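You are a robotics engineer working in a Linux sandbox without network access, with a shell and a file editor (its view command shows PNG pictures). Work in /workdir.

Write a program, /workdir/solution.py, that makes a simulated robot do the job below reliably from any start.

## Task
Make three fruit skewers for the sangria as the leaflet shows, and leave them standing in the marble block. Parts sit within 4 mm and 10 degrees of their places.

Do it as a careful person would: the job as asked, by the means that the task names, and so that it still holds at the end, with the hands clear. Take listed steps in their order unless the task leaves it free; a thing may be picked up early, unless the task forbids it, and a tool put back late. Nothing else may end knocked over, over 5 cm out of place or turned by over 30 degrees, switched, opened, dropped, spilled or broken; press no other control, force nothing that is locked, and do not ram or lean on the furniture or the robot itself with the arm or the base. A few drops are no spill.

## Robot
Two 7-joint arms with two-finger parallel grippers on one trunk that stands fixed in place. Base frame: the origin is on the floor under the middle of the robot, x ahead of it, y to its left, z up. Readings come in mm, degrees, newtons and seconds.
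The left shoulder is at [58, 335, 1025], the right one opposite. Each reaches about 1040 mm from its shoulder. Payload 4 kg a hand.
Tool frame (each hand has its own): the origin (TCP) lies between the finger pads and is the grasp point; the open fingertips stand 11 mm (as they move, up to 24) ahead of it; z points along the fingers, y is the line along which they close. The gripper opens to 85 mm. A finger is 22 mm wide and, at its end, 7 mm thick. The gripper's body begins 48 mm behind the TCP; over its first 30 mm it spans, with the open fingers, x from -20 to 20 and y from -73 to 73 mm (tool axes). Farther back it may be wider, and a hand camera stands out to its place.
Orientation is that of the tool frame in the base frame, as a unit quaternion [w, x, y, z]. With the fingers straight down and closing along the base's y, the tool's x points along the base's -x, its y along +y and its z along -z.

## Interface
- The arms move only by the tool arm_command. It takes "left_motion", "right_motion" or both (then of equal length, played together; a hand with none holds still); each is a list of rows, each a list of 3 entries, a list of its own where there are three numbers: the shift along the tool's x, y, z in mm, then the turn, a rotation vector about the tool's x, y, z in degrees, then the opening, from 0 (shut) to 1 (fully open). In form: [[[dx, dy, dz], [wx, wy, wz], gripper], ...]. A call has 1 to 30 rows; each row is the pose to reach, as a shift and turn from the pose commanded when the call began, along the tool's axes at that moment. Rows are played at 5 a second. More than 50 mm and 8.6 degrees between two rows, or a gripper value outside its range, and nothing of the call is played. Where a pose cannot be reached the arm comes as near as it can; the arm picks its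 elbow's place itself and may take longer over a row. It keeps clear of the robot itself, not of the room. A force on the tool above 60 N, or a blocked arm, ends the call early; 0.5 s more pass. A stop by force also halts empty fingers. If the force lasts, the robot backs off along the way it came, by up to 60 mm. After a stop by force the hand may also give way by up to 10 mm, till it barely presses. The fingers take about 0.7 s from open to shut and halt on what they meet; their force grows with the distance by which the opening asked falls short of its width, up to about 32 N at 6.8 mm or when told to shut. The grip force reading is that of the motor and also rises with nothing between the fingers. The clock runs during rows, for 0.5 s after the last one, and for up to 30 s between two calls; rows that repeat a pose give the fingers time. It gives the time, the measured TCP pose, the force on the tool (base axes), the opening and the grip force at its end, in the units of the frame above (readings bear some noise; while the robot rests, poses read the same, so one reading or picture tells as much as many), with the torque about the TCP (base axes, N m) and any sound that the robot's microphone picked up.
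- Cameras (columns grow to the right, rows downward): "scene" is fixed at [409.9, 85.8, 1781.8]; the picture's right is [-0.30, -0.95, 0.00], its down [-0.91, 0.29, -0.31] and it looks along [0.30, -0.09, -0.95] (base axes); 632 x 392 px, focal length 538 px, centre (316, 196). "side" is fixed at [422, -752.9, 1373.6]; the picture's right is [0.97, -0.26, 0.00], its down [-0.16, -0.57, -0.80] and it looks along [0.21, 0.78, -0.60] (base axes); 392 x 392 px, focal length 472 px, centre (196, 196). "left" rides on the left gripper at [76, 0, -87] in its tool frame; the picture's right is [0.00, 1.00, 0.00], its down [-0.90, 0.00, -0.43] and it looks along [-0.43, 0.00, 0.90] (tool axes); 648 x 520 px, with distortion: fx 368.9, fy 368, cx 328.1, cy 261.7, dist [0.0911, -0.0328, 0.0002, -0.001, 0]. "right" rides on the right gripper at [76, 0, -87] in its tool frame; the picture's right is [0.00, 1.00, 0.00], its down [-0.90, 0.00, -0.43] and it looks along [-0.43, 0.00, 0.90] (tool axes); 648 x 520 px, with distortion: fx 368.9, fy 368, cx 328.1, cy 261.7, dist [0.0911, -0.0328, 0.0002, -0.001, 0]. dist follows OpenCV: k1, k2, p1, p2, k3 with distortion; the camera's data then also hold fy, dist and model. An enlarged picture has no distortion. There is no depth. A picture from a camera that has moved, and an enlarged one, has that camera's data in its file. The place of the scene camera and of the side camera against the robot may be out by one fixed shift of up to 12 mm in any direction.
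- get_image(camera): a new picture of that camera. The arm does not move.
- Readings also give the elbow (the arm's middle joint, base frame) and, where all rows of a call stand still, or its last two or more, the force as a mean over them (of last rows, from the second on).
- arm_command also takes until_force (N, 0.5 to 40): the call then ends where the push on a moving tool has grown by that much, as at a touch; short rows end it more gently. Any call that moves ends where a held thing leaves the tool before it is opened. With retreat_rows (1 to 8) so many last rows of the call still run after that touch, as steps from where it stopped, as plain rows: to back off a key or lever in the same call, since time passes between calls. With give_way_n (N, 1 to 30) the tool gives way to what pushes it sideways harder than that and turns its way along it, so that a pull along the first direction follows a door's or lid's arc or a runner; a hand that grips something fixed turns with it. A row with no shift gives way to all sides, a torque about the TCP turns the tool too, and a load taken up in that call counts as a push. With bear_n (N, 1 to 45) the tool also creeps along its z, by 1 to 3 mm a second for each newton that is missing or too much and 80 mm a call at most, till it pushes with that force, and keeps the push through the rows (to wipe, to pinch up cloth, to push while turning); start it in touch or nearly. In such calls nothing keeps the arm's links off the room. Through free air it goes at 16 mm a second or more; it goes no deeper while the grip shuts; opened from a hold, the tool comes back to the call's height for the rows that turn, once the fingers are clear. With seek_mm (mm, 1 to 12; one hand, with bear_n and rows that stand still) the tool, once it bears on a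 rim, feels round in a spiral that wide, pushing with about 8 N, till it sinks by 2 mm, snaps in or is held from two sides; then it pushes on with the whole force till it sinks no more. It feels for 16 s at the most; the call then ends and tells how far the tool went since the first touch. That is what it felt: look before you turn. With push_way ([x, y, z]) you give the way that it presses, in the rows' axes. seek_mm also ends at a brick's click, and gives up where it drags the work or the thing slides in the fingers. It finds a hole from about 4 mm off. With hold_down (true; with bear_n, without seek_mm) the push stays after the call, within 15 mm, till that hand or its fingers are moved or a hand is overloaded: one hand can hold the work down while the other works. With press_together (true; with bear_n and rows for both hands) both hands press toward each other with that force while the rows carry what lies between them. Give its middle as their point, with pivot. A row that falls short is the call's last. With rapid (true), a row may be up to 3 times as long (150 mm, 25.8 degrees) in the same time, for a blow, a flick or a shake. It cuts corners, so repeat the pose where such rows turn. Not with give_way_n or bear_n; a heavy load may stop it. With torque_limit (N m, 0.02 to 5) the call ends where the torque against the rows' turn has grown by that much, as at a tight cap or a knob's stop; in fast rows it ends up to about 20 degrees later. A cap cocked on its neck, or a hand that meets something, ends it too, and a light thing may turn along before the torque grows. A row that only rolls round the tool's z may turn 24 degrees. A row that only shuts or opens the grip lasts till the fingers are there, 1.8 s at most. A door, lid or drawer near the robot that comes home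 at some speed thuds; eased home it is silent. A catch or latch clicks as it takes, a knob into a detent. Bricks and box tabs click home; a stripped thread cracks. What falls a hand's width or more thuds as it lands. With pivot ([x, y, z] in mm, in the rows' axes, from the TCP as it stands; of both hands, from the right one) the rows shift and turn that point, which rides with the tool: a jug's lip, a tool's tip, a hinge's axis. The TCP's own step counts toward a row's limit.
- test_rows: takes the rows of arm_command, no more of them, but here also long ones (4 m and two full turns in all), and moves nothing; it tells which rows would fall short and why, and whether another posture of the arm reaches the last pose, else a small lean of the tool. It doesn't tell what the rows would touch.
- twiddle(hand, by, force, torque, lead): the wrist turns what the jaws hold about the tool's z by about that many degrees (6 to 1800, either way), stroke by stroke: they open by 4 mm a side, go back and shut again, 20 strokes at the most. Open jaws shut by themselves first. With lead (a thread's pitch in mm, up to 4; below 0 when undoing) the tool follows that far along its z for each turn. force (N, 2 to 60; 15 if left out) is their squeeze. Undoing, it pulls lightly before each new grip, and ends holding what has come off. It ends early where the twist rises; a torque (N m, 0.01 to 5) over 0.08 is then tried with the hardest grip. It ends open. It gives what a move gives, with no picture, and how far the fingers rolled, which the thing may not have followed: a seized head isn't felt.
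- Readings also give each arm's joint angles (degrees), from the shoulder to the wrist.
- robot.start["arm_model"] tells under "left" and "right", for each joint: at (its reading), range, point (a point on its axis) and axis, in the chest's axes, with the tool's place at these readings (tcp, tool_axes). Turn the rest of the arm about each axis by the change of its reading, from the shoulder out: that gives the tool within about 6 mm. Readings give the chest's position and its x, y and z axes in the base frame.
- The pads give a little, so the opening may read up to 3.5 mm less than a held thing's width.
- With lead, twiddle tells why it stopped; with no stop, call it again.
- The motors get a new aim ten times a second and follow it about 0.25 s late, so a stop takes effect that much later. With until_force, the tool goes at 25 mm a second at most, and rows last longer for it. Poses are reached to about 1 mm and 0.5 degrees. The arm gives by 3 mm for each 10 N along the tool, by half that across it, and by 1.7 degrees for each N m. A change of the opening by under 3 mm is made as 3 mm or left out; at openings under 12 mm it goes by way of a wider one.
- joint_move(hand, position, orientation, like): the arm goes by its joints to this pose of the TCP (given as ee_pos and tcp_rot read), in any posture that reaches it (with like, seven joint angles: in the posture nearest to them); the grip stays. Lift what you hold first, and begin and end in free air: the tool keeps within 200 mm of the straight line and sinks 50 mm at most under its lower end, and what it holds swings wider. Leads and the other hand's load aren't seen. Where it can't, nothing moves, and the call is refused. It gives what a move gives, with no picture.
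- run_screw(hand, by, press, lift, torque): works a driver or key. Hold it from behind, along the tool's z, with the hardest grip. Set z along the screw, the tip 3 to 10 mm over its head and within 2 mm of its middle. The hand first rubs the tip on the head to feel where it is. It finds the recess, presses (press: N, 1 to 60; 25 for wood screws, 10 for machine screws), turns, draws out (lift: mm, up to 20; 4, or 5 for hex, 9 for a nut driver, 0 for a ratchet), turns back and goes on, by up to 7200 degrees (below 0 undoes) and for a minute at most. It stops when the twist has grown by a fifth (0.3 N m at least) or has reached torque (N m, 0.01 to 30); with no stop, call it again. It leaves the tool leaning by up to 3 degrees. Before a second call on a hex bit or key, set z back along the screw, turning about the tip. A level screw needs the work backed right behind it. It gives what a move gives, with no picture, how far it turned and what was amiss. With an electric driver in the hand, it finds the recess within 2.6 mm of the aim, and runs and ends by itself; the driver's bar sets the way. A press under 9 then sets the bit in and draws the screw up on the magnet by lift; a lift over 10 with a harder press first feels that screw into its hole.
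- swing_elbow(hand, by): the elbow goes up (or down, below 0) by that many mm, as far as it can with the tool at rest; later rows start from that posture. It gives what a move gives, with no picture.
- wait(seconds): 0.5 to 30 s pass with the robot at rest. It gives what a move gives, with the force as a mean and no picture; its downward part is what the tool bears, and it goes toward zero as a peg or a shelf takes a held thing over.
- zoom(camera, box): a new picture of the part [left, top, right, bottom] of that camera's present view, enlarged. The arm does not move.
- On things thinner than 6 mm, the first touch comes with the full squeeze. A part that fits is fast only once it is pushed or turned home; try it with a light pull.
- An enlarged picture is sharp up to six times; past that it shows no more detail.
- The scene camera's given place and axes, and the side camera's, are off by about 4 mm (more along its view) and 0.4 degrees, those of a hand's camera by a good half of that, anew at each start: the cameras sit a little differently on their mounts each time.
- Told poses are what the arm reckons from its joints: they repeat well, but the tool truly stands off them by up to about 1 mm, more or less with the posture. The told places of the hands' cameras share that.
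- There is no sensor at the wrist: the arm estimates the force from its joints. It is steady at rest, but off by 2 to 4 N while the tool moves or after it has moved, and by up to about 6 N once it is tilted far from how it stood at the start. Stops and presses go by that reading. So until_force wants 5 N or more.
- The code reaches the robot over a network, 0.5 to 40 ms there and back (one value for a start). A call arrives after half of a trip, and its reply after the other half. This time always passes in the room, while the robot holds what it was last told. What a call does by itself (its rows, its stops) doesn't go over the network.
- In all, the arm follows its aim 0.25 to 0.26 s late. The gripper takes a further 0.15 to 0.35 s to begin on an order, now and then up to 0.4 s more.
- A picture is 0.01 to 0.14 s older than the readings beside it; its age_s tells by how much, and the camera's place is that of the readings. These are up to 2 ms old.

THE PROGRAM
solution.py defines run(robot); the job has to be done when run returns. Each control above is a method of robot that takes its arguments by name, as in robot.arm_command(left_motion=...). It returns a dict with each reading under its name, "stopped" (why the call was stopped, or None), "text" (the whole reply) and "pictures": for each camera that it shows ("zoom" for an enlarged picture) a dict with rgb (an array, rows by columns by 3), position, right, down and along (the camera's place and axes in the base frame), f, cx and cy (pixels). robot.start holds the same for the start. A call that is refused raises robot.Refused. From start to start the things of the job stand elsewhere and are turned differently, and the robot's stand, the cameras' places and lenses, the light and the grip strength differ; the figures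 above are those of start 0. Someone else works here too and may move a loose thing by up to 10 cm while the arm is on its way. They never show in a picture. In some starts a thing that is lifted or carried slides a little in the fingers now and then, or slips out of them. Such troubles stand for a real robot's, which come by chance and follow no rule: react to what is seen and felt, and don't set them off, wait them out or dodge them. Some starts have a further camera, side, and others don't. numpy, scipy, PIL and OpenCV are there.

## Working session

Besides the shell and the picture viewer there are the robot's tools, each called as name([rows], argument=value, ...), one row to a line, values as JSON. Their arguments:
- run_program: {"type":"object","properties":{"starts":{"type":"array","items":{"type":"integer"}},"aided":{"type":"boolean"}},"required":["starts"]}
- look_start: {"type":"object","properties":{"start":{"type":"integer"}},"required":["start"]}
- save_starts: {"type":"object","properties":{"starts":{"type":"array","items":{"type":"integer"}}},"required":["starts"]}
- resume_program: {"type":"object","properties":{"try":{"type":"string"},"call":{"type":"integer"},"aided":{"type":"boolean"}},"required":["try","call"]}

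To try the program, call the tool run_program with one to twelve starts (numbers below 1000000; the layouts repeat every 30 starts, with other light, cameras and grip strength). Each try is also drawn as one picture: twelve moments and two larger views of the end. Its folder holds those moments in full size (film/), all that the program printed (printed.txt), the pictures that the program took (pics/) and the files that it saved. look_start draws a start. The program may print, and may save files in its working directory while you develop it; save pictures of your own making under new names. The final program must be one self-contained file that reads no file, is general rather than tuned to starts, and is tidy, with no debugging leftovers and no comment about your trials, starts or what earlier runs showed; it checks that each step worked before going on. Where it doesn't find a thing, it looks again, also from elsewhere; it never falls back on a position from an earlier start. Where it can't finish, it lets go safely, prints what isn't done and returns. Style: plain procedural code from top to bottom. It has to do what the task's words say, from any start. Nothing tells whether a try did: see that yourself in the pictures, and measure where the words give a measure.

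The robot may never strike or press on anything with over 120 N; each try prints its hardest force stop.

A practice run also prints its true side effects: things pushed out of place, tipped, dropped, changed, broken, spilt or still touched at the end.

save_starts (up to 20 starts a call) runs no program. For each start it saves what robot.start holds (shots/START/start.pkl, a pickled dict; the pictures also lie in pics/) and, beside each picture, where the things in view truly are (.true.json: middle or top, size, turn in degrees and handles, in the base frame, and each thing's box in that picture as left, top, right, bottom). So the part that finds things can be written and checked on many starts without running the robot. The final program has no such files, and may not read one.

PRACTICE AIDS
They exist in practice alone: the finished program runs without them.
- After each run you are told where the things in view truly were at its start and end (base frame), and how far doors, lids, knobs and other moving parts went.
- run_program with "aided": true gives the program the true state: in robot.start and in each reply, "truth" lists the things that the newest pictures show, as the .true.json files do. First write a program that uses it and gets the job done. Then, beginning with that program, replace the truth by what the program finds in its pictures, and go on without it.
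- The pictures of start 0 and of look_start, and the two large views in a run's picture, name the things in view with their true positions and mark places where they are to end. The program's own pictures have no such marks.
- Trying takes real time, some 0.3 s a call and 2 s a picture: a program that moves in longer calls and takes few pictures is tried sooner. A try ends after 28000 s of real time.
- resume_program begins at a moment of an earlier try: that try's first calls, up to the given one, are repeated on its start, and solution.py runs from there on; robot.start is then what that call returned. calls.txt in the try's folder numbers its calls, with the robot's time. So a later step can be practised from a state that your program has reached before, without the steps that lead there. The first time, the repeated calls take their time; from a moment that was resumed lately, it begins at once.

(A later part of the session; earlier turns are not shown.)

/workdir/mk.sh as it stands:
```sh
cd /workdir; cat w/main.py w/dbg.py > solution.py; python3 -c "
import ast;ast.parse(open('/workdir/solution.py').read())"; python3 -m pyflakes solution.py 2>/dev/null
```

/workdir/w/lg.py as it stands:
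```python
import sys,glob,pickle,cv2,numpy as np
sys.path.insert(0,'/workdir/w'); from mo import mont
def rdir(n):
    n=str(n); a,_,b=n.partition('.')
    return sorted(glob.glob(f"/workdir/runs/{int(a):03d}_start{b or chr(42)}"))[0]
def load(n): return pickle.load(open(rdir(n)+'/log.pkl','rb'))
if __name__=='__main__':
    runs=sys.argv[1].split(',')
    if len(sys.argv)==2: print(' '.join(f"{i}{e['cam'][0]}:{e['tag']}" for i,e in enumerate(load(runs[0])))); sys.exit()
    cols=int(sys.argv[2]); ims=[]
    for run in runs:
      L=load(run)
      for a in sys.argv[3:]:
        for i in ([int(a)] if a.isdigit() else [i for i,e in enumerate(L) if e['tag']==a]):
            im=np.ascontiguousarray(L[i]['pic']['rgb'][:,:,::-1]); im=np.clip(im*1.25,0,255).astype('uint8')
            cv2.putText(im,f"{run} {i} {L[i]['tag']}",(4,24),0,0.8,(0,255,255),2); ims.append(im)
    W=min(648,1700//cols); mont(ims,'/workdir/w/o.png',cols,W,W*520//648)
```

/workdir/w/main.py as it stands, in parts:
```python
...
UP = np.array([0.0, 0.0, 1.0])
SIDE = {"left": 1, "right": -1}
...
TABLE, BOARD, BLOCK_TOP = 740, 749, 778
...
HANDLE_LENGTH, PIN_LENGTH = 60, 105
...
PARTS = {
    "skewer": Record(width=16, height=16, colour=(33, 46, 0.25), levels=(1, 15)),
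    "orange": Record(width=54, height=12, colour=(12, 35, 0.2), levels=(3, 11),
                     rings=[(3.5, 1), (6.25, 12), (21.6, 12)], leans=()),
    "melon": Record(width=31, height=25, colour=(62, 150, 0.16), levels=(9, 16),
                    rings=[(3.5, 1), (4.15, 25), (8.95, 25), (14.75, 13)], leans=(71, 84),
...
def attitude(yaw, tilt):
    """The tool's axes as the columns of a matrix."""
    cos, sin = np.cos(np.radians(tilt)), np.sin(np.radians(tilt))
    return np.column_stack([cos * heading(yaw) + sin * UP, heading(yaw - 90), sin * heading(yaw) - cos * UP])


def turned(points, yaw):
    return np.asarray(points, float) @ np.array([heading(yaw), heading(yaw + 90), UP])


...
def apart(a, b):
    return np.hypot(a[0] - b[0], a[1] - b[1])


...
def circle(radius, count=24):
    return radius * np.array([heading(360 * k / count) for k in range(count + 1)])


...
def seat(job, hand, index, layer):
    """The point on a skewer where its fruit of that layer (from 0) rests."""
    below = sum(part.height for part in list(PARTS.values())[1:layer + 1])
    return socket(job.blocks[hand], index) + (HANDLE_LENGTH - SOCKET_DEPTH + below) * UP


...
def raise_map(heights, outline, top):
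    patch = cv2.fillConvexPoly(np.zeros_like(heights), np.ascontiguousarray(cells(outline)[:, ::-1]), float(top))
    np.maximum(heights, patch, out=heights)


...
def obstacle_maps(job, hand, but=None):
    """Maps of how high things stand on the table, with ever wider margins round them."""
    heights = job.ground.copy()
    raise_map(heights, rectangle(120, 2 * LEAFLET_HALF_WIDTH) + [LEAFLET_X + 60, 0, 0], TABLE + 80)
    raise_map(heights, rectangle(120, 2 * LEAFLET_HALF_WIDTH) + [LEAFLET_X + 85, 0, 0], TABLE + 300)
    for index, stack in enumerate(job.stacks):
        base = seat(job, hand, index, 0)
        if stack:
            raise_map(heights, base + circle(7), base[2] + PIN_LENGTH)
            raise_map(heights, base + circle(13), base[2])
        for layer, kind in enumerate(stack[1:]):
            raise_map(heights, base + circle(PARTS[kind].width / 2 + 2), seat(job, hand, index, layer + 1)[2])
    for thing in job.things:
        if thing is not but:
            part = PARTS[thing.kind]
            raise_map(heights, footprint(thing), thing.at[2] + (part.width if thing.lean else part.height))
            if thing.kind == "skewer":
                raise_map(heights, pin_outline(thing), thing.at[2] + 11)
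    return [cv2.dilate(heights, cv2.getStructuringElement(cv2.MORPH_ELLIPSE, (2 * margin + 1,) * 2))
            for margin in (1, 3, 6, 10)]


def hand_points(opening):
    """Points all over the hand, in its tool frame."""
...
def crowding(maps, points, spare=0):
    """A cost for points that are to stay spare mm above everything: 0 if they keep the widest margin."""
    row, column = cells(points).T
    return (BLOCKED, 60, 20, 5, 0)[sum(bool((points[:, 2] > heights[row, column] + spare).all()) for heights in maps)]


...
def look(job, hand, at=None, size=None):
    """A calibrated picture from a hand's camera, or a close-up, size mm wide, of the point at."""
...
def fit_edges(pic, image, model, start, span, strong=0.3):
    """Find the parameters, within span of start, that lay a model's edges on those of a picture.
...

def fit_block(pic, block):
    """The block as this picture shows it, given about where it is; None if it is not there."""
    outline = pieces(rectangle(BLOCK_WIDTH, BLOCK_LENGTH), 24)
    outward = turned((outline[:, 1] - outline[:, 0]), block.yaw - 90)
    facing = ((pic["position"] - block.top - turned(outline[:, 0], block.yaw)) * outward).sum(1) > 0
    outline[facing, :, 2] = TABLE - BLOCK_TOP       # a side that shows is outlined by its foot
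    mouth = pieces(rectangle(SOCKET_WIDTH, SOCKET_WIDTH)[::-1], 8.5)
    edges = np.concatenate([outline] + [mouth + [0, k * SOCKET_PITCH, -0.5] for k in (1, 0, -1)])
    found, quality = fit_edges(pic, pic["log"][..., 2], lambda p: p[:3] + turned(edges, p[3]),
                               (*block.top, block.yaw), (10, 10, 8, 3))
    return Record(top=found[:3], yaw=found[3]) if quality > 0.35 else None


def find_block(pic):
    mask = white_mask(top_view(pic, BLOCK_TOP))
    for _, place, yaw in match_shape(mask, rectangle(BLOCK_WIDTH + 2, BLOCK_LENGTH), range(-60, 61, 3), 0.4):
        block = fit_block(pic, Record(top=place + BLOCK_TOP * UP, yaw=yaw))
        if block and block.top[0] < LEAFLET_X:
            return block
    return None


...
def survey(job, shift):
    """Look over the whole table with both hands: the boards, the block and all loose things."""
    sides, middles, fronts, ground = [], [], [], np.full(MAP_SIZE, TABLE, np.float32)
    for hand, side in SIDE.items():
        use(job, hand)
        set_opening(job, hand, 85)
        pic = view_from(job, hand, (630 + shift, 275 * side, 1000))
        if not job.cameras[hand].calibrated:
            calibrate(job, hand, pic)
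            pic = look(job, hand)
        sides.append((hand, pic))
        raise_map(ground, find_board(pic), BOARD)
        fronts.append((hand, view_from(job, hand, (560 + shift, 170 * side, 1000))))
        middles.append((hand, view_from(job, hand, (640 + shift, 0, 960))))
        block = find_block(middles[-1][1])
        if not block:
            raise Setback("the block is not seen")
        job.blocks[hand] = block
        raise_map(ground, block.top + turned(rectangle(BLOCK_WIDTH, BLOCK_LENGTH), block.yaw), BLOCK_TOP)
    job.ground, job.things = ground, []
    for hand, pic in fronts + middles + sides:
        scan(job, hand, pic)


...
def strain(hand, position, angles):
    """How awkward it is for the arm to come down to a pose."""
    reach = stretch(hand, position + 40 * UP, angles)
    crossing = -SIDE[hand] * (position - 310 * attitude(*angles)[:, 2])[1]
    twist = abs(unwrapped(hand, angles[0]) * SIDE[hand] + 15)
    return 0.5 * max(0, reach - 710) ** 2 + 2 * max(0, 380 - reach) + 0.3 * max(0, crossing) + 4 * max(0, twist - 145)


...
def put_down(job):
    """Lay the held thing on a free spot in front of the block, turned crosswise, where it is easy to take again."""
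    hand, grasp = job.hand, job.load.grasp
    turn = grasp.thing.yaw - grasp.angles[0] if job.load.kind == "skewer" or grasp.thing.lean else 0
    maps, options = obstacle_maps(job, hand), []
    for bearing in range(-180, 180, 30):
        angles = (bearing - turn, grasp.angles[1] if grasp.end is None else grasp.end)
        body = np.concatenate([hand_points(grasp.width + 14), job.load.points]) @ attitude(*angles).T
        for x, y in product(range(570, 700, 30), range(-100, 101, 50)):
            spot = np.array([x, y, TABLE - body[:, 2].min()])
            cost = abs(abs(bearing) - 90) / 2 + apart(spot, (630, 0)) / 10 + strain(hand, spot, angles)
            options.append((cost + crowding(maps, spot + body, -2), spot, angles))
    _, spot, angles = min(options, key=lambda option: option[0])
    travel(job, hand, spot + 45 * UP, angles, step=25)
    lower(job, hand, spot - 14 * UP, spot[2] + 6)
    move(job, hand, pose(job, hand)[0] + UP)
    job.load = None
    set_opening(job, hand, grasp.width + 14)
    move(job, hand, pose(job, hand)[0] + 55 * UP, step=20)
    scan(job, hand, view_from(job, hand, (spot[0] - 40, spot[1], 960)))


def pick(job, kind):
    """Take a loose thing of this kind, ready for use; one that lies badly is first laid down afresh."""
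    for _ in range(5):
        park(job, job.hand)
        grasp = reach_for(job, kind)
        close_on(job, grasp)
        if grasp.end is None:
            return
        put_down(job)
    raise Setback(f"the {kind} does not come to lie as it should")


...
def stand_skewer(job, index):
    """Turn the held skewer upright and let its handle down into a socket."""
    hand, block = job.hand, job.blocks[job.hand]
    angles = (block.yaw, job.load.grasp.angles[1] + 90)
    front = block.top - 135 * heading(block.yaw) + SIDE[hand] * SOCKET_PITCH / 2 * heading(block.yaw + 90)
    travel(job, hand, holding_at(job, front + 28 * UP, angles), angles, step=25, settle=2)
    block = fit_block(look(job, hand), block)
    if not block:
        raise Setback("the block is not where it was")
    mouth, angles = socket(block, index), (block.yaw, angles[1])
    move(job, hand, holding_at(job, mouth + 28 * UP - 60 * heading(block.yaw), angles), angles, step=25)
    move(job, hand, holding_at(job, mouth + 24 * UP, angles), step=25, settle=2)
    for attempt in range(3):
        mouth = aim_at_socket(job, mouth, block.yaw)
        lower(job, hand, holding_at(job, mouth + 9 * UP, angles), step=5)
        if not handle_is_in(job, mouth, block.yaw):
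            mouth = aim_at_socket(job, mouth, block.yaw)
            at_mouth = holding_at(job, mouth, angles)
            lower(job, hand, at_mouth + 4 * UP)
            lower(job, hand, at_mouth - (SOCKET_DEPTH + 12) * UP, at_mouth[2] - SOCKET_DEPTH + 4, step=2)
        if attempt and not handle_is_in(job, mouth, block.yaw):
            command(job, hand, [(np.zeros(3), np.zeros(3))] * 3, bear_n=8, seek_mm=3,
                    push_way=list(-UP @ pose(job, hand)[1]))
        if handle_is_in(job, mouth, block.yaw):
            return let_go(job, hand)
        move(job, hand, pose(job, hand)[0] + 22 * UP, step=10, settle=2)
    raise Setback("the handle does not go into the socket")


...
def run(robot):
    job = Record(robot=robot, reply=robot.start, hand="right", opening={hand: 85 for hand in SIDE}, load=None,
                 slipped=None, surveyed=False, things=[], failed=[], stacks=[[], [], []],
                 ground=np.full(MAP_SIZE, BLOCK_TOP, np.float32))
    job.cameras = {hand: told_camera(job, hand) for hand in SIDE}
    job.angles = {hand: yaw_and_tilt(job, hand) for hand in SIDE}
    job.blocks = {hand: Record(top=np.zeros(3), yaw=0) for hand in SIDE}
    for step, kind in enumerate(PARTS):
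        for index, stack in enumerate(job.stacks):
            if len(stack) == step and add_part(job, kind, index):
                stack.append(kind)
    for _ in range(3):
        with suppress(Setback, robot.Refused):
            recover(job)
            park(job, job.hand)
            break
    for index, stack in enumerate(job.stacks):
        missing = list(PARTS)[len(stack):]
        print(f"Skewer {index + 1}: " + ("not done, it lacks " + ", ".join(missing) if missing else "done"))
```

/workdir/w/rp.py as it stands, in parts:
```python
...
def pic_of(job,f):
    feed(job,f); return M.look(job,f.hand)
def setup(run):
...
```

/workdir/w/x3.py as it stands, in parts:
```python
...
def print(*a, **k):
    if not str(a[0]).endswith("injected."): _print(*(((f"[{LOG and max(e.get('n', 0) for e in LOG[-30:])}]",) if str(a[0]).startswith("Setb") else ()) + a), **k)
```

```bash
cd /workdir/w; python3 v.py 17.3 84 112 | cut -c1-220 | grep -v fit_edges; cat rp.py; cat ../runs/017_start0/printed.txt; python3 g.py 17.0 0 700 | cut -c1-230 | head -70
```

```text
84 153s stand_skewer/travel/move r 15 [630.8 -55.9 853.5] [ 2. 80.] op 16.0 F [-0.6 -1.2 -2.7] 
85 stand_skewer/look get_image right
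    85 fit_block < stand_skewer () -> {top:[784.9 -13.9 776.2], yaw:1.98}  
86 155s stand_skewer/move r 4 [707.3 -16.9 851.1] [ 1.9 80. ] op 16.0 F [-1.7  0.7 -2.4] 
87 156s stand_skewer/move r 5 [766.7 -14.  847.7] [ 2. 80.] op 16.0 F [-1.4 -0.8 -1.9] 
88 stand_skewer/aim_at_socket/look zoom right
    88 fit_handle < aim_at_socket ([784.8 -13.4 800.1], 1.98, (4, 2, 20)) -> [788.  -13.4 794.7]  
    88 aim_at_socket < stand_skewer ([784.9 -13.9 776.2], 1.98) -> [784.9 -13.9 776.2] (skewer, [-48.6   0.1  30.1]) 
89 157s stand_skewer/lower/move r 2 [763.5 -14.4 838.1] [ 2. 80.] op 16.0 F [-1.5 -0.6 -2.6] 
    89 lower < stand_skewer (right, [763.6 -14.6 838.2]) -> 838.10 (skewer, [-48.6   0.1  30.1]) 
90 stand_skewer/handle_is_in/look zoom right
    90 fit_handle < handle_is_in ([784.8 -13.8 777.1], 1.98, (0.10, 2, 16)) -> [784.6 -13.5 785.2]  
    90 handle_is_in < stand_skewer ([784.9 -13.9 776.2], 1.98) -> False (skewer, [-48.6   0.1  30.1]) 
91 stand_skewer/aim_at_socket/look zoom right
    91 fit_handle < aim_at_socket ([784.8 -13.8 785.1], 1.98, (4, 2, 20)) -> [783.9 -13.7 785.8]  
    91 aim_at_socket < stand_skewer ([784.9 -13.9 776.2], 1.98) -> [784.9 -13.9 776.2] (skewer, [-47.9   0.   29.2]) 
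92 159s stand_skewer/lower/move r 3 [765.2 -14.5 832.7] [ 2.  79.8] op 8.5 F [-1.3  0.   1.4] stopped in row 3 (right hand): the held thing le
93 160s recover/recover/check_fingers/move r 3 [765.3 -14.5 833.2] [ 2.1 79.8] op 4.5 F [-0.9 -0.7  1.4] 
    93 check_fingers < recover () -> None (skewer, [-47.9   0.   29.2]) 
94 162s recover/recover r 10 [764.9 -13.7 959.7] [ 2.1 80. ] op 4.5 F [-0.7 -0.7 -1. ] 
95 168s recover/recover/put_down/travel/move r 18 [629.7   0.2 812. ] [-90.7  -9.7] op 4.5 F [-2.1  0.5  1.2] 
96 172s recover/recover/put_down/lower/move r 20 [629.4   0.6 765.3] [-90.3 -10. ] op 4.5 F [-4.1  1.   0.9] stopped in row 19 (right hand): the force on the
    96 lower < put_down (right, [630.    0.  752.2], 772.19) -> 765.30 (skewer, [-47.9   0.   29.2]) 
97 173s recover/recover/put_down/move r 1 [629.9   0.5 766.1] [-90.8 -10.3] op 4.5 F [-3.2  1.   0.6] 
98 174s recover/recover/put_down/set_opening r 2 [629.9   0.6 766.1] [-90.8 -10.3] op 30.0 F [-3.3  1.   0.8] 
99 175s recover/recover/put_down/move r 3 [629.7  -0.2 820.6] [-90.5  -9.9] op 30.0 F [-4.  -0.1  0.4] 
100 179s recover/recover/put_down/view_from/travel/move r 15 [589.7   0.  960.3] [ 0.2 25.7] op 30.0 F [ 0.5 -2.1  0.4] 
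101 recover/recover/put_down/view_from/look get_image right
    101 scan < put_down (right) -> None  
    101 put_down < recover () -> None  
102 182s in_place/travel/move r 5 [677.2 -15.4 856.6] [ 2.  54.5] op 30.0 F [-1.5 -1.3 -0.9] 
103 in_place/look get_image right
    103 in_place < add_part (skewer, 1) -> False  
104 184s survey/use/park/travel/move r 10 [ 558.4 -330.2  998.4] [ 0.  25.9] op 30.0 F [-2.3 -0.5 -0.2] 
105 189s survey/use/park r 0 [ 560.1 -330.1  999.6] [-0.  25.5] op 30.0 F [-1.6  0.4  0.5] 
106 191s survey/view_from/travel/move l 4 [604.8 274.9 999.5] [-0.  25.4] op 85.2 F [-1.6  2.3  0.2] 
107 survey/view_from/look get_image left
108 193s survey/view_from/travel/move l 6 [534.9 169.9 999.3] [-0.1 25.5] op 85.2 F [-0.4  1.   0. ] 
109 survey/view_from/look get_image left
110 195s survey/view_from/travel/move l 7 [615.8   0.5 960. ] [ 0.  25.5] op 85.2 F [-1.3  1.5 -0.5] 
111 survey/view_from/look get_image left
    111 fit_block < find_block () -> {top:[781.4 -14.3 776.3], yaw:1.48}  
112 198s survey/use/park/travel/move l 9 [ 558.3  330.  1000.6] [-0.1 25.7] op 85.2 F [-0.3  0.8 -0.2] 
"""replay helpers: build a job from a log and feed recorded pictures to main.py's functions"""
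from v import *
import main as M
from types import SimpleNamespace as Record
KIND={'bamboo skewer':'skewer','orange wheel':'orange','melon ball':'melon','lemon wheel':'lemon','cored strawberry':'strawberry'}
class Fake:
    def __init__(s,start): s.start=start; s.pic=None
    def get_image(s,camera): return {'pictures':{camera:s.pic}}
    def zoom(s,camera,box): return {'pictures':{'zoom':s.pic}}
def frames(run):
    """(tag, hand, pic, last reply, truth, zoom)"""
    L=load(run)
    if 'cam' in L[0]:
        n=int(rdir(run).split('start')[1]); start=pickle.load(open(f'/workdir/shots/{n}/start.pkl','rb'))
        return start,[Record(n=i,tag=e['tag'],hand=e['cam'],pic=e['pic'],last=e['last'],truth=e['truth'],zoom=e['pic'].get('dist') is None) for i,e in enumerate(L) if e['cam'] in('left','right')]
    out=[]; last=L[0]['r']
    for e in L:
        if e['t']!='call': continue
        if e['name'] in('get_image','zoom'):
            out.append(Record(n=e['n'],tag='/'.join(x for x in e['stack'] if x not in('g','add_part','call','look')),hand=e['kw']['camera'],pic=list(e['r']['pictures'].values())[0],last=last,truth=e['r'].get('truth'),zoom=e['name']=='zoom'))
        else: last=e['r']
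    return L[0]['r'],out
def feed(job,f):
    job.reply=f.last; job.robot.pic=dict(f.pic,rgb=rgb(f.pic)); job.hand=f.hand
def pic_of(job,f):
    feed(job,f); return M.look(job,f.hand)
def setup(run):
    start,F=frames(run)
    job=Record(robot=Fake(start),reply=start,stacks=[[],[],[]],things=[],blocks={},load=None,failed=[],ground=np.full(M.MAP_SIZE,740,np.float32))
    job.cameras={h:M.told_camera(job,h) for h in M.SIDE}
    for h in M.SIDE:
        f=[f for f in F if f.hand==h and not f.zoom][0]; feed(job,f); M.calibrate(job,h,M.look(job,h))
        M.raise_map(job.ground,M.find_board(pic_of(job,f)),749)
        for f in [f for f in F if f.hand==h and not f.zoom and abs(f.last[h+'_ee_pos'][1])<5 and f.last[h+'_ee_pos'][2]>920][:1]:
            b=job.blocks[h]=M.find_block(pic_of(job,f)); M.raise_map(job.ground,b.top+M.turned(M.rectangle(72,236),b.yaw),778)
    for h in M.SIDE: job.blocks.setdefault(h,Record(top=np.array([0,0,778.]),yaw=0))
    return job,F
def truths(f):
    out=[]
    for t in f.truth:
        k=KIND.get(t['name'])
        if not k: continue
        c=np.array(t['centre'],float); y=t.get('yaw',t.get('turn',0))
        if k=='skewer' and c[2]<790: y+=180; c=c-52.5*M.heading(y)
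        out.append(Record(kind=k,at=c,yaw=y,raw=t))
    return out
[28] inject skewer stand_skewer/travel [663.  10. 815.] [-77. -12.] op 0.0
[61] inject skewer stand_skewer [640.   9. 858.] [ 7. 68.] op 16.1
[99] inject skewer stand_skewer/travel [650.   9. 818.] [-74.  -7.] op 0.0
[226] Setback with the skewer for socket 2: the skewer does not come to lie as it should.
[323] Setback with the skewer for socket 2: the skewer does not come to lie as it should.
[420] Setback with the skewer for socket 2: the skewer does not come to lie as it should.
[518] Setback with the skewer for socket 2: the skewer does not come to lie as it should.
[614] Setback with the skewer for socket 2: the skewer does not come to lie as it should.
[710] Setback with the skewer for socket 2: the skewer does not come to lie as it should.
[808] Setback with the skewer for socket 2: the skewer does not come to lie as it should.
[904] Setback with the skewer for socket 2: the skewer does not come to lie as it should.
[1001] Setback with the skewer for socket 2: the skewer does not come to lie as it should.
[1097] Setback with the skewer for socket 2: the skewer does not come to lie as it should.
[1193] Setback with the skewer for socket 2: the skewer does not come to lie as it should.
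[1291] Setback with the skewer for socket 2: the skewer does not come to lie as it should.
[1389] Setback with the skewer for socket 3: the skewer does not come to lie as it should.
[1484] Setback with the skewer for socket 3: the skewer does not come to lie as it should.
[1581] Setback with the skewer for socket 3: the skewer does not come to lie as it should.
[1678] Setback with the skewer for socket 3: the skewer does not come to lie as it should.
[1774] Setback with the skewer for socket 3: the skewer does not come to lie as it should.
[1871] Setback with the skewer for socket 3: the skewer does not come to lie as it should.
[1969] Setback with the skewer for socket 3: the skewer does not come to lie as it should.
[2066] Setback with the skewer for socket 3: the skewer does not come to lie as it should.
[2163] Setback with the skewer for socket 3: the skewer does not come to lie as it should.
[2260] Setback with the skewer for socket 3: the skewer does not come to lie as it should.
[2357] Setback with the skewer for socket 3: the skewer does not come to lie as it should.
[2453] Setback with the skewer for socket 3: the skewer does not come to lie as it should.
Skewer 1: done
Skewer 2: not done, it lacks skewer, orange, melon, lemon, strawberry
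Skewer 3: not done, it lacks skewer, orange, melon, lemon, strawberry
calls 2589 real 2241
18 choose skewer [671.  41. 740.] yaw 272 lean 0 right [-88. -22.] w16 op30 end None | true [((573, -12, 748), 84, 90), ((630, -41, 748), -85, 90), ((672, -12, 748), 92, 90)]
20 choose skewer [670.  39. 740.] yaw 272 lean 0 right [-88. -22.] w16 op30 end None | true [((573, -12, 748), 84, 90), ((630, -41, 748), -85, 90), ((672, -12, 748), 92, 90)]
27    closed
28    STOP stopped in row 3 (right hand): the held thing left the tool; the commanded pose is now the
30    check_fingers -> False
33 in_place ['skewer', 0] False
49 choose skewer [665.  31. 740.] yaw 278 lean 0 right [-82. -22.] w16 op30 end None | true [((573, -12, 748), 84, 90), ((630, -41, 748), -85, 90), ((673, -21, 748), 99, 90)]
51 choose skewer [665.  30. 740.] yaw 279 lean 0 right [-81. -22.] w16 op30 end None | true [((573, -12, 748), 84, 90), ((630, -41, 748), -85, 90), ((673, -21, 748), 99, 90)]
58    closed
62    check_fingers -> True
73 in_place ['skewer', 0] False
89 choose skewer [659.  43. 740.] yaw 271 lean 0 right [-89. -22.] w16 op30 end None | true [((573, -12, 748), 84, 90), ((630, -41, 748), -85, 90), ((659, -9, 748), 90, 90)]
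91 choose skewer [659.  43. 740.] yaw 270 lean 0 right [-90. -22.] w16 op30 end None | true [((573, -12, 748), 84, 90), ((630, -41, 748), -85, 90), ((659, -9, 748), 90, 90)]
98    closed
99    STOP stopped in row 4 (right hand): the held thing left the tool; the commanded pose is now the
101    check_fingers -> False
104 in_place ['skewer', 0] False
120 choose skewer [579.  39. 740.] yaw 264 lean 0 right [-96. -22.] w16 op30 end None | true [((573, -12, 748), 84, 90), ((630, -41, 748), -85, 90), ((649, -41, 748), 8, 90)]
122 choose skewer [578.  40. 740.] yaw 265 lean 0 right [-95. -22.] w16 op30 end None | true [((573, -12, 748), 84, 90), ((630, -41, 748), -85, 90), ((649, -41, 748), 8, 90)]
129    closed
144 in_place ['skewer', 0] True
146 choose skewer [635. -93. 740.] yaw 95 lean 0 right [ 5. 40.] w60 op74 end 40 | true [((630, -41, 748), -85, 90), ((649, -41, 748), 8, 90)]
148 choose skewer [635. -92. 740.] yaw 95 lean 0 right [ 5. 40.] w60 op74 end 40 | true [((630, -41, 748), -85, 90), ((649, -41, 748), 8, 90)]
154    closed
162 choose skewer [618.  -1. 740.] yaw 90 lean 0 right [ 0. 40.] w60 op74 end 40 | true [((617, 53, 748), -90, 90), ((649, -41, 748), 8, 90)]
164 choose skewer [618.   1. 740.] yaw 90 lean 0 right [ 0. 40.] w60 op74 end 40 | true [((617, 53, 748), -90, 90), ((649, -41, 748), 8, 90)]
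170    closed
179 choose skewer [618.  -1. 740.] yaw 90 lean 0 right [ 0. 40.] w60 op74 end 40 | true [((617, 53, 748), -90, 90), ((649, -41, 748), 8, 90)]
181 choose skewer [618.   1. 740.] yaw 90 lean 0 right [ 0. 40.] w60 op74 end 40 | true [((617, 53, 748), -90, 90), ((649, -41, 748), 8, 90)]
187    closed
195 choose skewer [618.  -1. 740.] yaw 90 lean 0 right [ 0. 40.] w60 op74 end 40 | true [((616, 52, 748), -90, 90), ((649, -41, 748), 8, 90)]
197 choose skewer [617.   0. 740.] yaw 90 lean 0 right [ 0. 40.] w60 op74 end 40 | true [((616, 52, 748), -90, 90), ((649, -41, 748), 8, 90)]
203    closed
211 choose skewer [620.   0. 740.] yaw 90 lean 0 right [ 0. 40.] w60 op74 end 40 | true [((618, 53, 748), -90, 90), ((649, -41, 748), 8, 90)]
213 choose skewer [619.   1. 740.] yaw 90 lean 0 right [ 0. 40.] w60 op74 end 40 | true [((618, 53, 748), -90, 90), ((649, -41, 748), 8, 90)]
219    closed
243 choose skewer [617.   0. 740.] yaw 90 lean 0 left [ 0. 40.] w60 op74 end 40 | true [((616, 53, 748), -90, 90), ((649, -41, 748), 8, 90)]
245 choose skewer [617.   1. 740.] yaw 91 lean 0 left [ 1. 40.] w60 op74 end 40 | true [((616, 53, 748), -90, 90), ((649, -41, 748), 8, 90)]
251    closed
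259 choose skewer [617.   0. 740.] yaw 90 lean 0 left [ 0. 40.] w60 op74 end 40 | true [((618, 52, 748), -90, 90), ((649, -41, 748), 8, 90)]
261 choose skewer [618.   0. 740.] yaw 90 lean 0 left [ 0. 40.] w60 op74 end 40 | true [((618, 52, 748), -90, 90), ((649, -41, 748), 8, 90)]
267    closed
275 choose skewer [617.   0. 740.] yaw 90 lean 0 left [-0. 40.] w60 op74 end 40 | true [((618, 52, 748), -91, 90), ((649, -41, 748), 8, 90)]
277 choose skewer [618.   0. 740.] yaw 90 lean 0 left [-0. 40.] w60 op74 end 40 | true [((618, 52, 748), -91, 90), ((649, -41, 748), 8, 90)]
283    closed
291 choose skewer [617.   2. 740.] yaw 90 lean 0 left [ 0. 40.] w60 op74 end 40 | true [((617, 53, 748), -90, 90), ((649, -41, 748), 8, 90)]
293 choose skewer [618.   2. 740.] yaw 90 lean 0 left [ 0. 40.] w60 op74 end 40 | true [((617, 53, 748), -90, 90), ((649, -41, 748), 8, 90)]
299    closed
308 choose skewer [618.   1. 740.] yaw 91 lean 0 right [ 1. 40.] w60 op74 end 40 | true [((617, 53, 748), -90, 90), ((649, -41, 748), 8, 90)]
310 choose skewer [618.   1. 740.] yaw 90 lean 0 right [ 0. 40.] w60 op74 end 40 | true [((617, 53, 748), -90, 90), ((649, -41, 748), 8, 90)]
316    closed
340 choose skewer [617.   0. 740.] yaw 90 lean 0 left [ 0. 40.] w60 op74 end 40 | true [((616, 52, 748), -89, 90), ((649, -41, 748), 8, 90)]
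342 choose skewer [617.   1. 740.] yaw 91 lean 0 left [ 1. 40.] w60 op74 end 40 | true [((616, 52, 748), -89, 90), ((649, -41, 748), 8, 90)]
348    closed
356 choose skewer [619.   1. 740.] yaw 90 lean 0 left [ 0. 40.] w60 op74 end 40 | true [((619, 53, 748), -90, 90), ((649, -41, 748), 8, 90)]
364    closed
372 choose skewer [618.   1. 740.] yaw 90 lean 0 left [ 0. 40.] w60 op74 end 40 | true [((618, 52, 748), -91, 90), ((649, -41, 748), 8, 90)]
374 choose skewer [618.   0. 740.] yaw 90 lean 0 left [-0. 40.] w60 op74 end 40 | true [((618, 52, 748), -91, 90), ((649, -41, 748), 8, 90)]
380    closed
389 choose skewer [618.   1. 740.] yaw 90 lean 0 left [ 0. 40.] w60 op74 end 40 | true [((617, 52, 748), -90, 90), ((649, -41, 748), 8, 90)]
397    closed
405 choose skewer [618.   1. 740.] yaw 90 lean 0 right [ 0. 40.] w60 op74 end 40 | true [((617, 52, 748), -90, 90), ((649, -41, 748), 8, 90)]
407 choose skewer [618.   0. 740.] yaw 90 lean 0 right [ 0. 40.] w60 op74 end 40 | true [((617, 52, 748), -90, 90), ((649, -41, 748), 8, 90)]
413    closed
439 choose skewer [617.   1. 740.] yaw 90 lean 0 right [ 0. 40.] w60 op74 end 40 | true [((617, 53, 748), -90, 90), ((649, -41, 748), 8, 90)]
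445    closed
454 choose skewer [619.  -2. 740.] yaw 90 lean 0 right [ 0. 40.] w60 op74 end 40 | true [((617, 51, 748), -90, 90), ((649, -41, 748), 8, 90)]
456 choose skewer [619.  -1. 740.] yaw 90 lean 0 right [ 0. 40.] w60 op74 end 40 | true [((617, 51, 748), -90, 90), ((649, -41, 748), 8, 90)]
462    closed
472 choose skewer [618.   0. 740.] yaw 90 lean 0 right [ 0. 40.] w60 op74 end 40 | true [((617, 52, 748), -91, 90), ((649, -41, 748), 8, 90)]
```

```bash
cd /workdir/w; python3 - <<'EOF'
s=open('main.py').read()
def rep(a,b,n=1):
    global s
    assert s.count(a)==n,(a,s.count(a))
    s=s.replace(a,b)
rep('''        body = np.concatenate([hand_points(grasp.width + 14), job.load.points]) @ attitude(*angles).T
        for x, y in product(range(570, 700, 30), range(-100, 101, 50)):
            spot = np.array([x, y, TABLE - body[:, 2].min()])
            cost = abs(abs(bearing) - 90) / 2 + apart(spot, (630, 0)) / 10 + strain(hand, spot, angles)
            options.append((cost + crowding(maps, spot + body, -2), spot, angles))
''','''        body = np.concatenate([hand_points(grasp.width + 14), job.load.points]) @ attitude(*angles).T
        room = circle(PARTS[job.load.kind].width / 2 + 28) + 10 * attitude(*angles)[:, 2]
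        room[:, 2] = body[:, 2].min()
        for x, y in product(range(570, 700, 30), range(-100, 101, 50)):
            spot = np.array([x, y, TABLE - body[:, 2].min()])
            cost = abs(abs(bearing) - 90) / 2 + apart(spot, (630, 0)) / 10 + strain(hand, spot, angles)
            cost += crowding(maps, spot + body, -2) + crowding(maps, spot + room, -2) / 3
            options.append((cost, spot, angles))
''')
rep('''        if grasp.end is None:
            return
        put_down(job)
''','''        if grasp.end is None:
            return
        job.failed.append(grasp)
        put_down(job)
''')
rep('''def fit_block(pic, block):
    """The block as this picture shows it, given about where it is; None if it is not there."""''','''def fit_block(pic, block, span):
    """The block as this picture shows it, within span of where it is taken to be; None if it is not there."""''')
rep('''    found, quality = fit_edges(pic, pic["log"][..., 2], lambda p: p[:3] + turned(edges, p[3]),
                               (*block.top, block.yaw), (10, 10, 8, 3))
''','''    found, quality = fit_edges(pic, pic["log"][..., 2], lambda p: p[:3] + turned(edges, p[3]),
                               (*block.top, block.yaw), (*span, 3))
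''')
rep("fit_block(pic, Record(top=place + BLOCK_TOP * UP, yaw=yaw))","fit_block(pic, Record(top=place + BLOCK_TOP * UP, yaw=yaw), (10, 10, 2))")
rep("block = fit_block(look(job, hand), block)","block = fit_block(look(job, hand), block, (10, 10, 8))")
rep('''        block = find_block(middles[-1][1])
''','''        block = find_block(middles[-1][1]) or job.blocks.get(hand)      # fruit may hide it by now
''')
rep('''        base = seat(job, hand, index, 0)
        if stack:
            raise_map(heights, base + circle(7), base[2] + PIN_LENGTH)
''','''        if stack:
            base = seat(job, hand, index, 0)
            raise_map(heights, base + circle(7), base[2] + PIN_LENGTH)
''')
rep('''                 slipped=None, surveyed=False, things=[], failed=[], stacks=[[], [], []],
''','''                 slipped=None, surveyed=False, blocks={}, things=[], failed=[], stacks=[[], [], []],
''')
rep('''    job.blocks = {hand: Record(top=np.zeros(3), yaw=0) for hand in SIDE}
''','')
open('main.py','w').write(s)
EOF
cat > tb2.py <<'EOF'
from rp import *
for run in sys.argv[1:]:
    job,F=setup(run)
    for f in F:
        if 'survey/view_from' in f.tag and abs(f.last[f.hand+'_ee_pos'][1])<5:
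            b=M.find_block(pic_of(job,f)); t=[t for t in f.truth if 'block' in t['name']] if f.truth else None
            print(run,f.n,f.hand,round(f.last[f.hand+'_ee_pos'][0]),b and (b.top,round(b.yaw,1)), t and (t[0].get('top',t[0].get('centre')),t[0].get('yaw')))
EOF
timeout 550 python3 tb2.py 17.3 17.8 17.7
```

```text
17.3 9 left 640 (array([781.7, -14.3, 776.6]), np.float64(1.3)) ([782.0, -14.0, 759.0], -88.0)
17.3 17 right 640 (array([782.1, -11.9, 777.4]), np.float64(2.0)) ([782.0, -14.0, 759.0], -88.0)
17.3 40 left 615 (array([781.8, -14.3, 777.1]), np.float64(1.4)) ([782.0, -14.0, 759.0], -88.0)
17.3 47 right 614 (array([782.1, -12. , 777.1]), np.float64(2.0)) ([782.0, -14.0, 759.0], -88.0)
17.3 111 left 616 (array([781.7, -14.3, 775.7]), np.float64(1.5)) ([782.0, -14.0, 759.0], -88.0)
17.3 119 right 615 (array([782.1, -12.1, 777. ]), np.float64(2.0)) ([782.0, -14.0, 759.0], -88.0)
17.3 147 left 666 (array([781.5, -14.4, 776.3]), np.float64(1.6)) ([782.0, -14.0, 759.0], -88.0)
17.3 155 right 664 (array([782.5, -12.5, 777. ]), np.float64(2.0)) ([782.0, -14.0, 759.0], -88.0)
17.3 352 left 616 (array([781.9, -15. , 776.2]), np.float64(1.5)) ([782.0, -14.0, 759.0], -88.0)
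17.3 360 right 615 (array([782.6, -13.2, 776.6]), np.float64(2.0)) ([782.0, -14.0, 759.0], -88.0)
17.3 408 left 665 (array([781.1, -14.5, 777. ]), np.float64(1.6)) ([782.0, -14.0, 759.0], -88.0)
17.3 416 right 665 (array([781.8, -13. , 776.4]), np.float64(2.0)) ([782.0, -14.0, 759.0], -88.0)
17.3 473 left 638 (array([782.1, -14.2, 775.6]), np.float64(1.3)) ([782.0, -14.0, 759.0], -88.0)
17.3 480 right 639 (array([782.2, -12.8, 776.6]), np.float64(1.8)) ([782.0, -14.0, 759.0], -88.0)
17.3 724 left 615 (array([781.5, -14. , 776.1]), np.float64(1.4)) ([782.0, -14.0, 759.0], -88.0)
17.3 733 right 616 (array([782.3, -12.2, 776. ]), np.float64(2.1)) ([782.0, -14.0, 759.0], -88.0)
17.8 9 left 640 (array([774.8,   5. , 776.9]), np.float64(-1.8)) ([774.0, 5.0, 759.0], -92.0)
17.8 17 right 641 (array([775.6,   5.3, 778.2]), np.float64(-1.8)) ([774.0, 5.0, 759.0], -92.0)
17.8 65 left 614 (array([774.6,   5.3, 777.3]), np.float64(-1.8)) ([774.0, 5.0, 759.0], -92.0)
17.8 73 right 615 (array([775.9,   5.6, 777.9]), np.float64(-1.8)) ([774.0, 5.0, 759.0], -92.0)
17.8 95 left 665 (array([774.2,   5.1, 777. ]), np.float64(-1.6)) ([774.0, 5.0, 759.0], -92.0)
17.8 103 right 666 (array([775.7,   5.6, 778.7]), np.float64(-1.8)) ([774.0, 5.0, 759.0], -92.0)
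17.8 159 left 615 (array([774.8,   5.1, 776.8]), np.float64(-1.8)) ([774.0, 5.0, 759.0], -92.0)
17.8 167 right 615 (array([776. ,   4.9, 777.8]), np.float64(-1.9)) ([774.0, 5.0, 759.0], -92.0)
17.8 184 left 667 (array([774.4,   5.1, 777.8]), np.float64(-1.8)) ([774.0, 5.0, 759.0], -92.0)
17.8 191 right 665 (array([775.4,   5.5, 778.4]), np.float64(-1.8)) ([774.0, 5.0, 759.0], -92.0)
17.8 335 left 615 (array([775. ,   5.6, 775.6]), np.float64(-1.8)) ([774.0, 5.0, 759.0], -92.0)
17.8 344 right 616 (array([776.1,   5.4, 777.3]), np.float64(-2.0)) ([774.0, 5.0, 759.0], -92.0)
17.8 400 left 614 (array([775.5,   5.8, 775.6]), np.float64(-1.9)) ([774.0, 5.0, 759.0], -92.0)
17.8 408 right 614 (array([776.3,   5.7, 776.2]), np.float64(-2.0)) ([774.0, 5.0, 759.0], -92.0)
17.8 588 left 615 (array([774.9,   5.2, 775.6]), np.float64(-1.7)) ([774.0, 5.0, 759.0], -92.0)
17.8 596 right 614 (array([776. ,   5.6, 777.8]), np.float64(-1.8)) ([774.0, 5.0, 759.0], -92.0)
17.8 665 left 666 None ([774.0, 5.0, 759.0], -92.0)
17.8 673 left 641 (array([774.4,   4.7, 775.8]), np.float64(-1.9)) ([774.0, 5.0, 759.0], -92.0)
17.8 682 right 640 (array([776.3,   4.7, 776.4]), np.float64(-2.0)) ([774.0, 5.0, 759.0], -92.0)
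17.7 9 left 640 (array([773.4,   4.3, 778.1]), np.float64(1.2)) ([771.0, 3.0, 759.0], -89.0)
17.7 17 right 640 (array([772.6,   2.6, 779.2]), np.float64(1.0)) ([771.0, 3.0, 759.0], -89.0)
17.7 40 left 614 (array([773.1,   4.8, 779. ]), np.float64(1.2)) ([771.0, 3.0, 759.0], -89.0)
17.7 48 right 615 (array([772.1,   3.3, 779.3]), np.float64(1.1)) ([771.0, 3.0, 759.0], -89.0)
17.7 72 left 665 (array([773.3,   4.6, 778.4]), np.float64(1.2)) ([771.0, 3.0, 759.0], -89.0)
17.7 80 right 665 (array([772.3,   3.1, 778.8]), np.float64(1.1)) ([771.0, 3.0, 759.0], -89.0)
17.7 137 left 639 (array([773.5,   4.7, 778.4]), np.float64(1.2)) ([771.0, 3.0, 759.0], -89.0)
17.7 144 right 640 (array([772.6,   3. , 779.5]), np.float64(1.1)) ([771.0, 3.0, 759.0], -89.0)
17.7 276 left 616 (array([773.7,   5. , 777.9]), np.float64(1.3)) ([771.0, 3.0, 759.0], -89.0)
17.7 284 right 613 (array([771.9,   3.2, 779.2]), np.float64(1.1)) ([771.0, 3.0, 759.0], -89.0)
17.7 369 left 615 (array([773.7,   5.4, 776.4]), np.float64(1.1)) ([771.0, 3.0, 759.0], -89.0)
17.7 378 right 615 (array([772.4,   2.8, 778.3]), np.float64(0.9)) ([771.0, 3.0, 759.0], -89.0)
17.7 412 left 640 (array([773.5,   4.8, 778.4]), np.float64(1.6)) ([771.0, 3.0, 759.0], -89.0)
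17.7 420 right 641 (array([772.8,   3.2, 778.2]), np.float64(1.1)) ([771.0, 3.0, 759.0], -89.0)
17.7 577 left 640 (array([773.1,   4.7, 779.7]), np.float64(1.0)) ([771.0, 3.0, 759.0], -89.0)
17.7 585 right 640 (array([772.7,   2.5, 779.7]), np.float64(0.6)) ([771.0, 3.0, 759.0], -89.0)
17.7 611 left 616 (array([773.8,   5.1, 778.1]), np.float64(1.3)) ([771.0, 3.0, 759.0], -89.0)
17.7 619 right 616 (array([772.7,   2.9, 778.8]), np.float64(1.0)) ([771.0, 3.0, 759.0], -89.0)
17.7 672 left 639 (array([773.3,   3.9, 779.5]), np.float64(1.3)) ([771.0, 3.0, 759.0], -89.0)
17.7 681 right 641 (array([772.1,   3. , 779.3]), np.float64(1.3)) ([771.0, 3.0, 759.0], -89.0)
```

```bash
cd /workdir; sh mk.sh; cat w/x3.py >> solution.py
```

```text
(no output)
```

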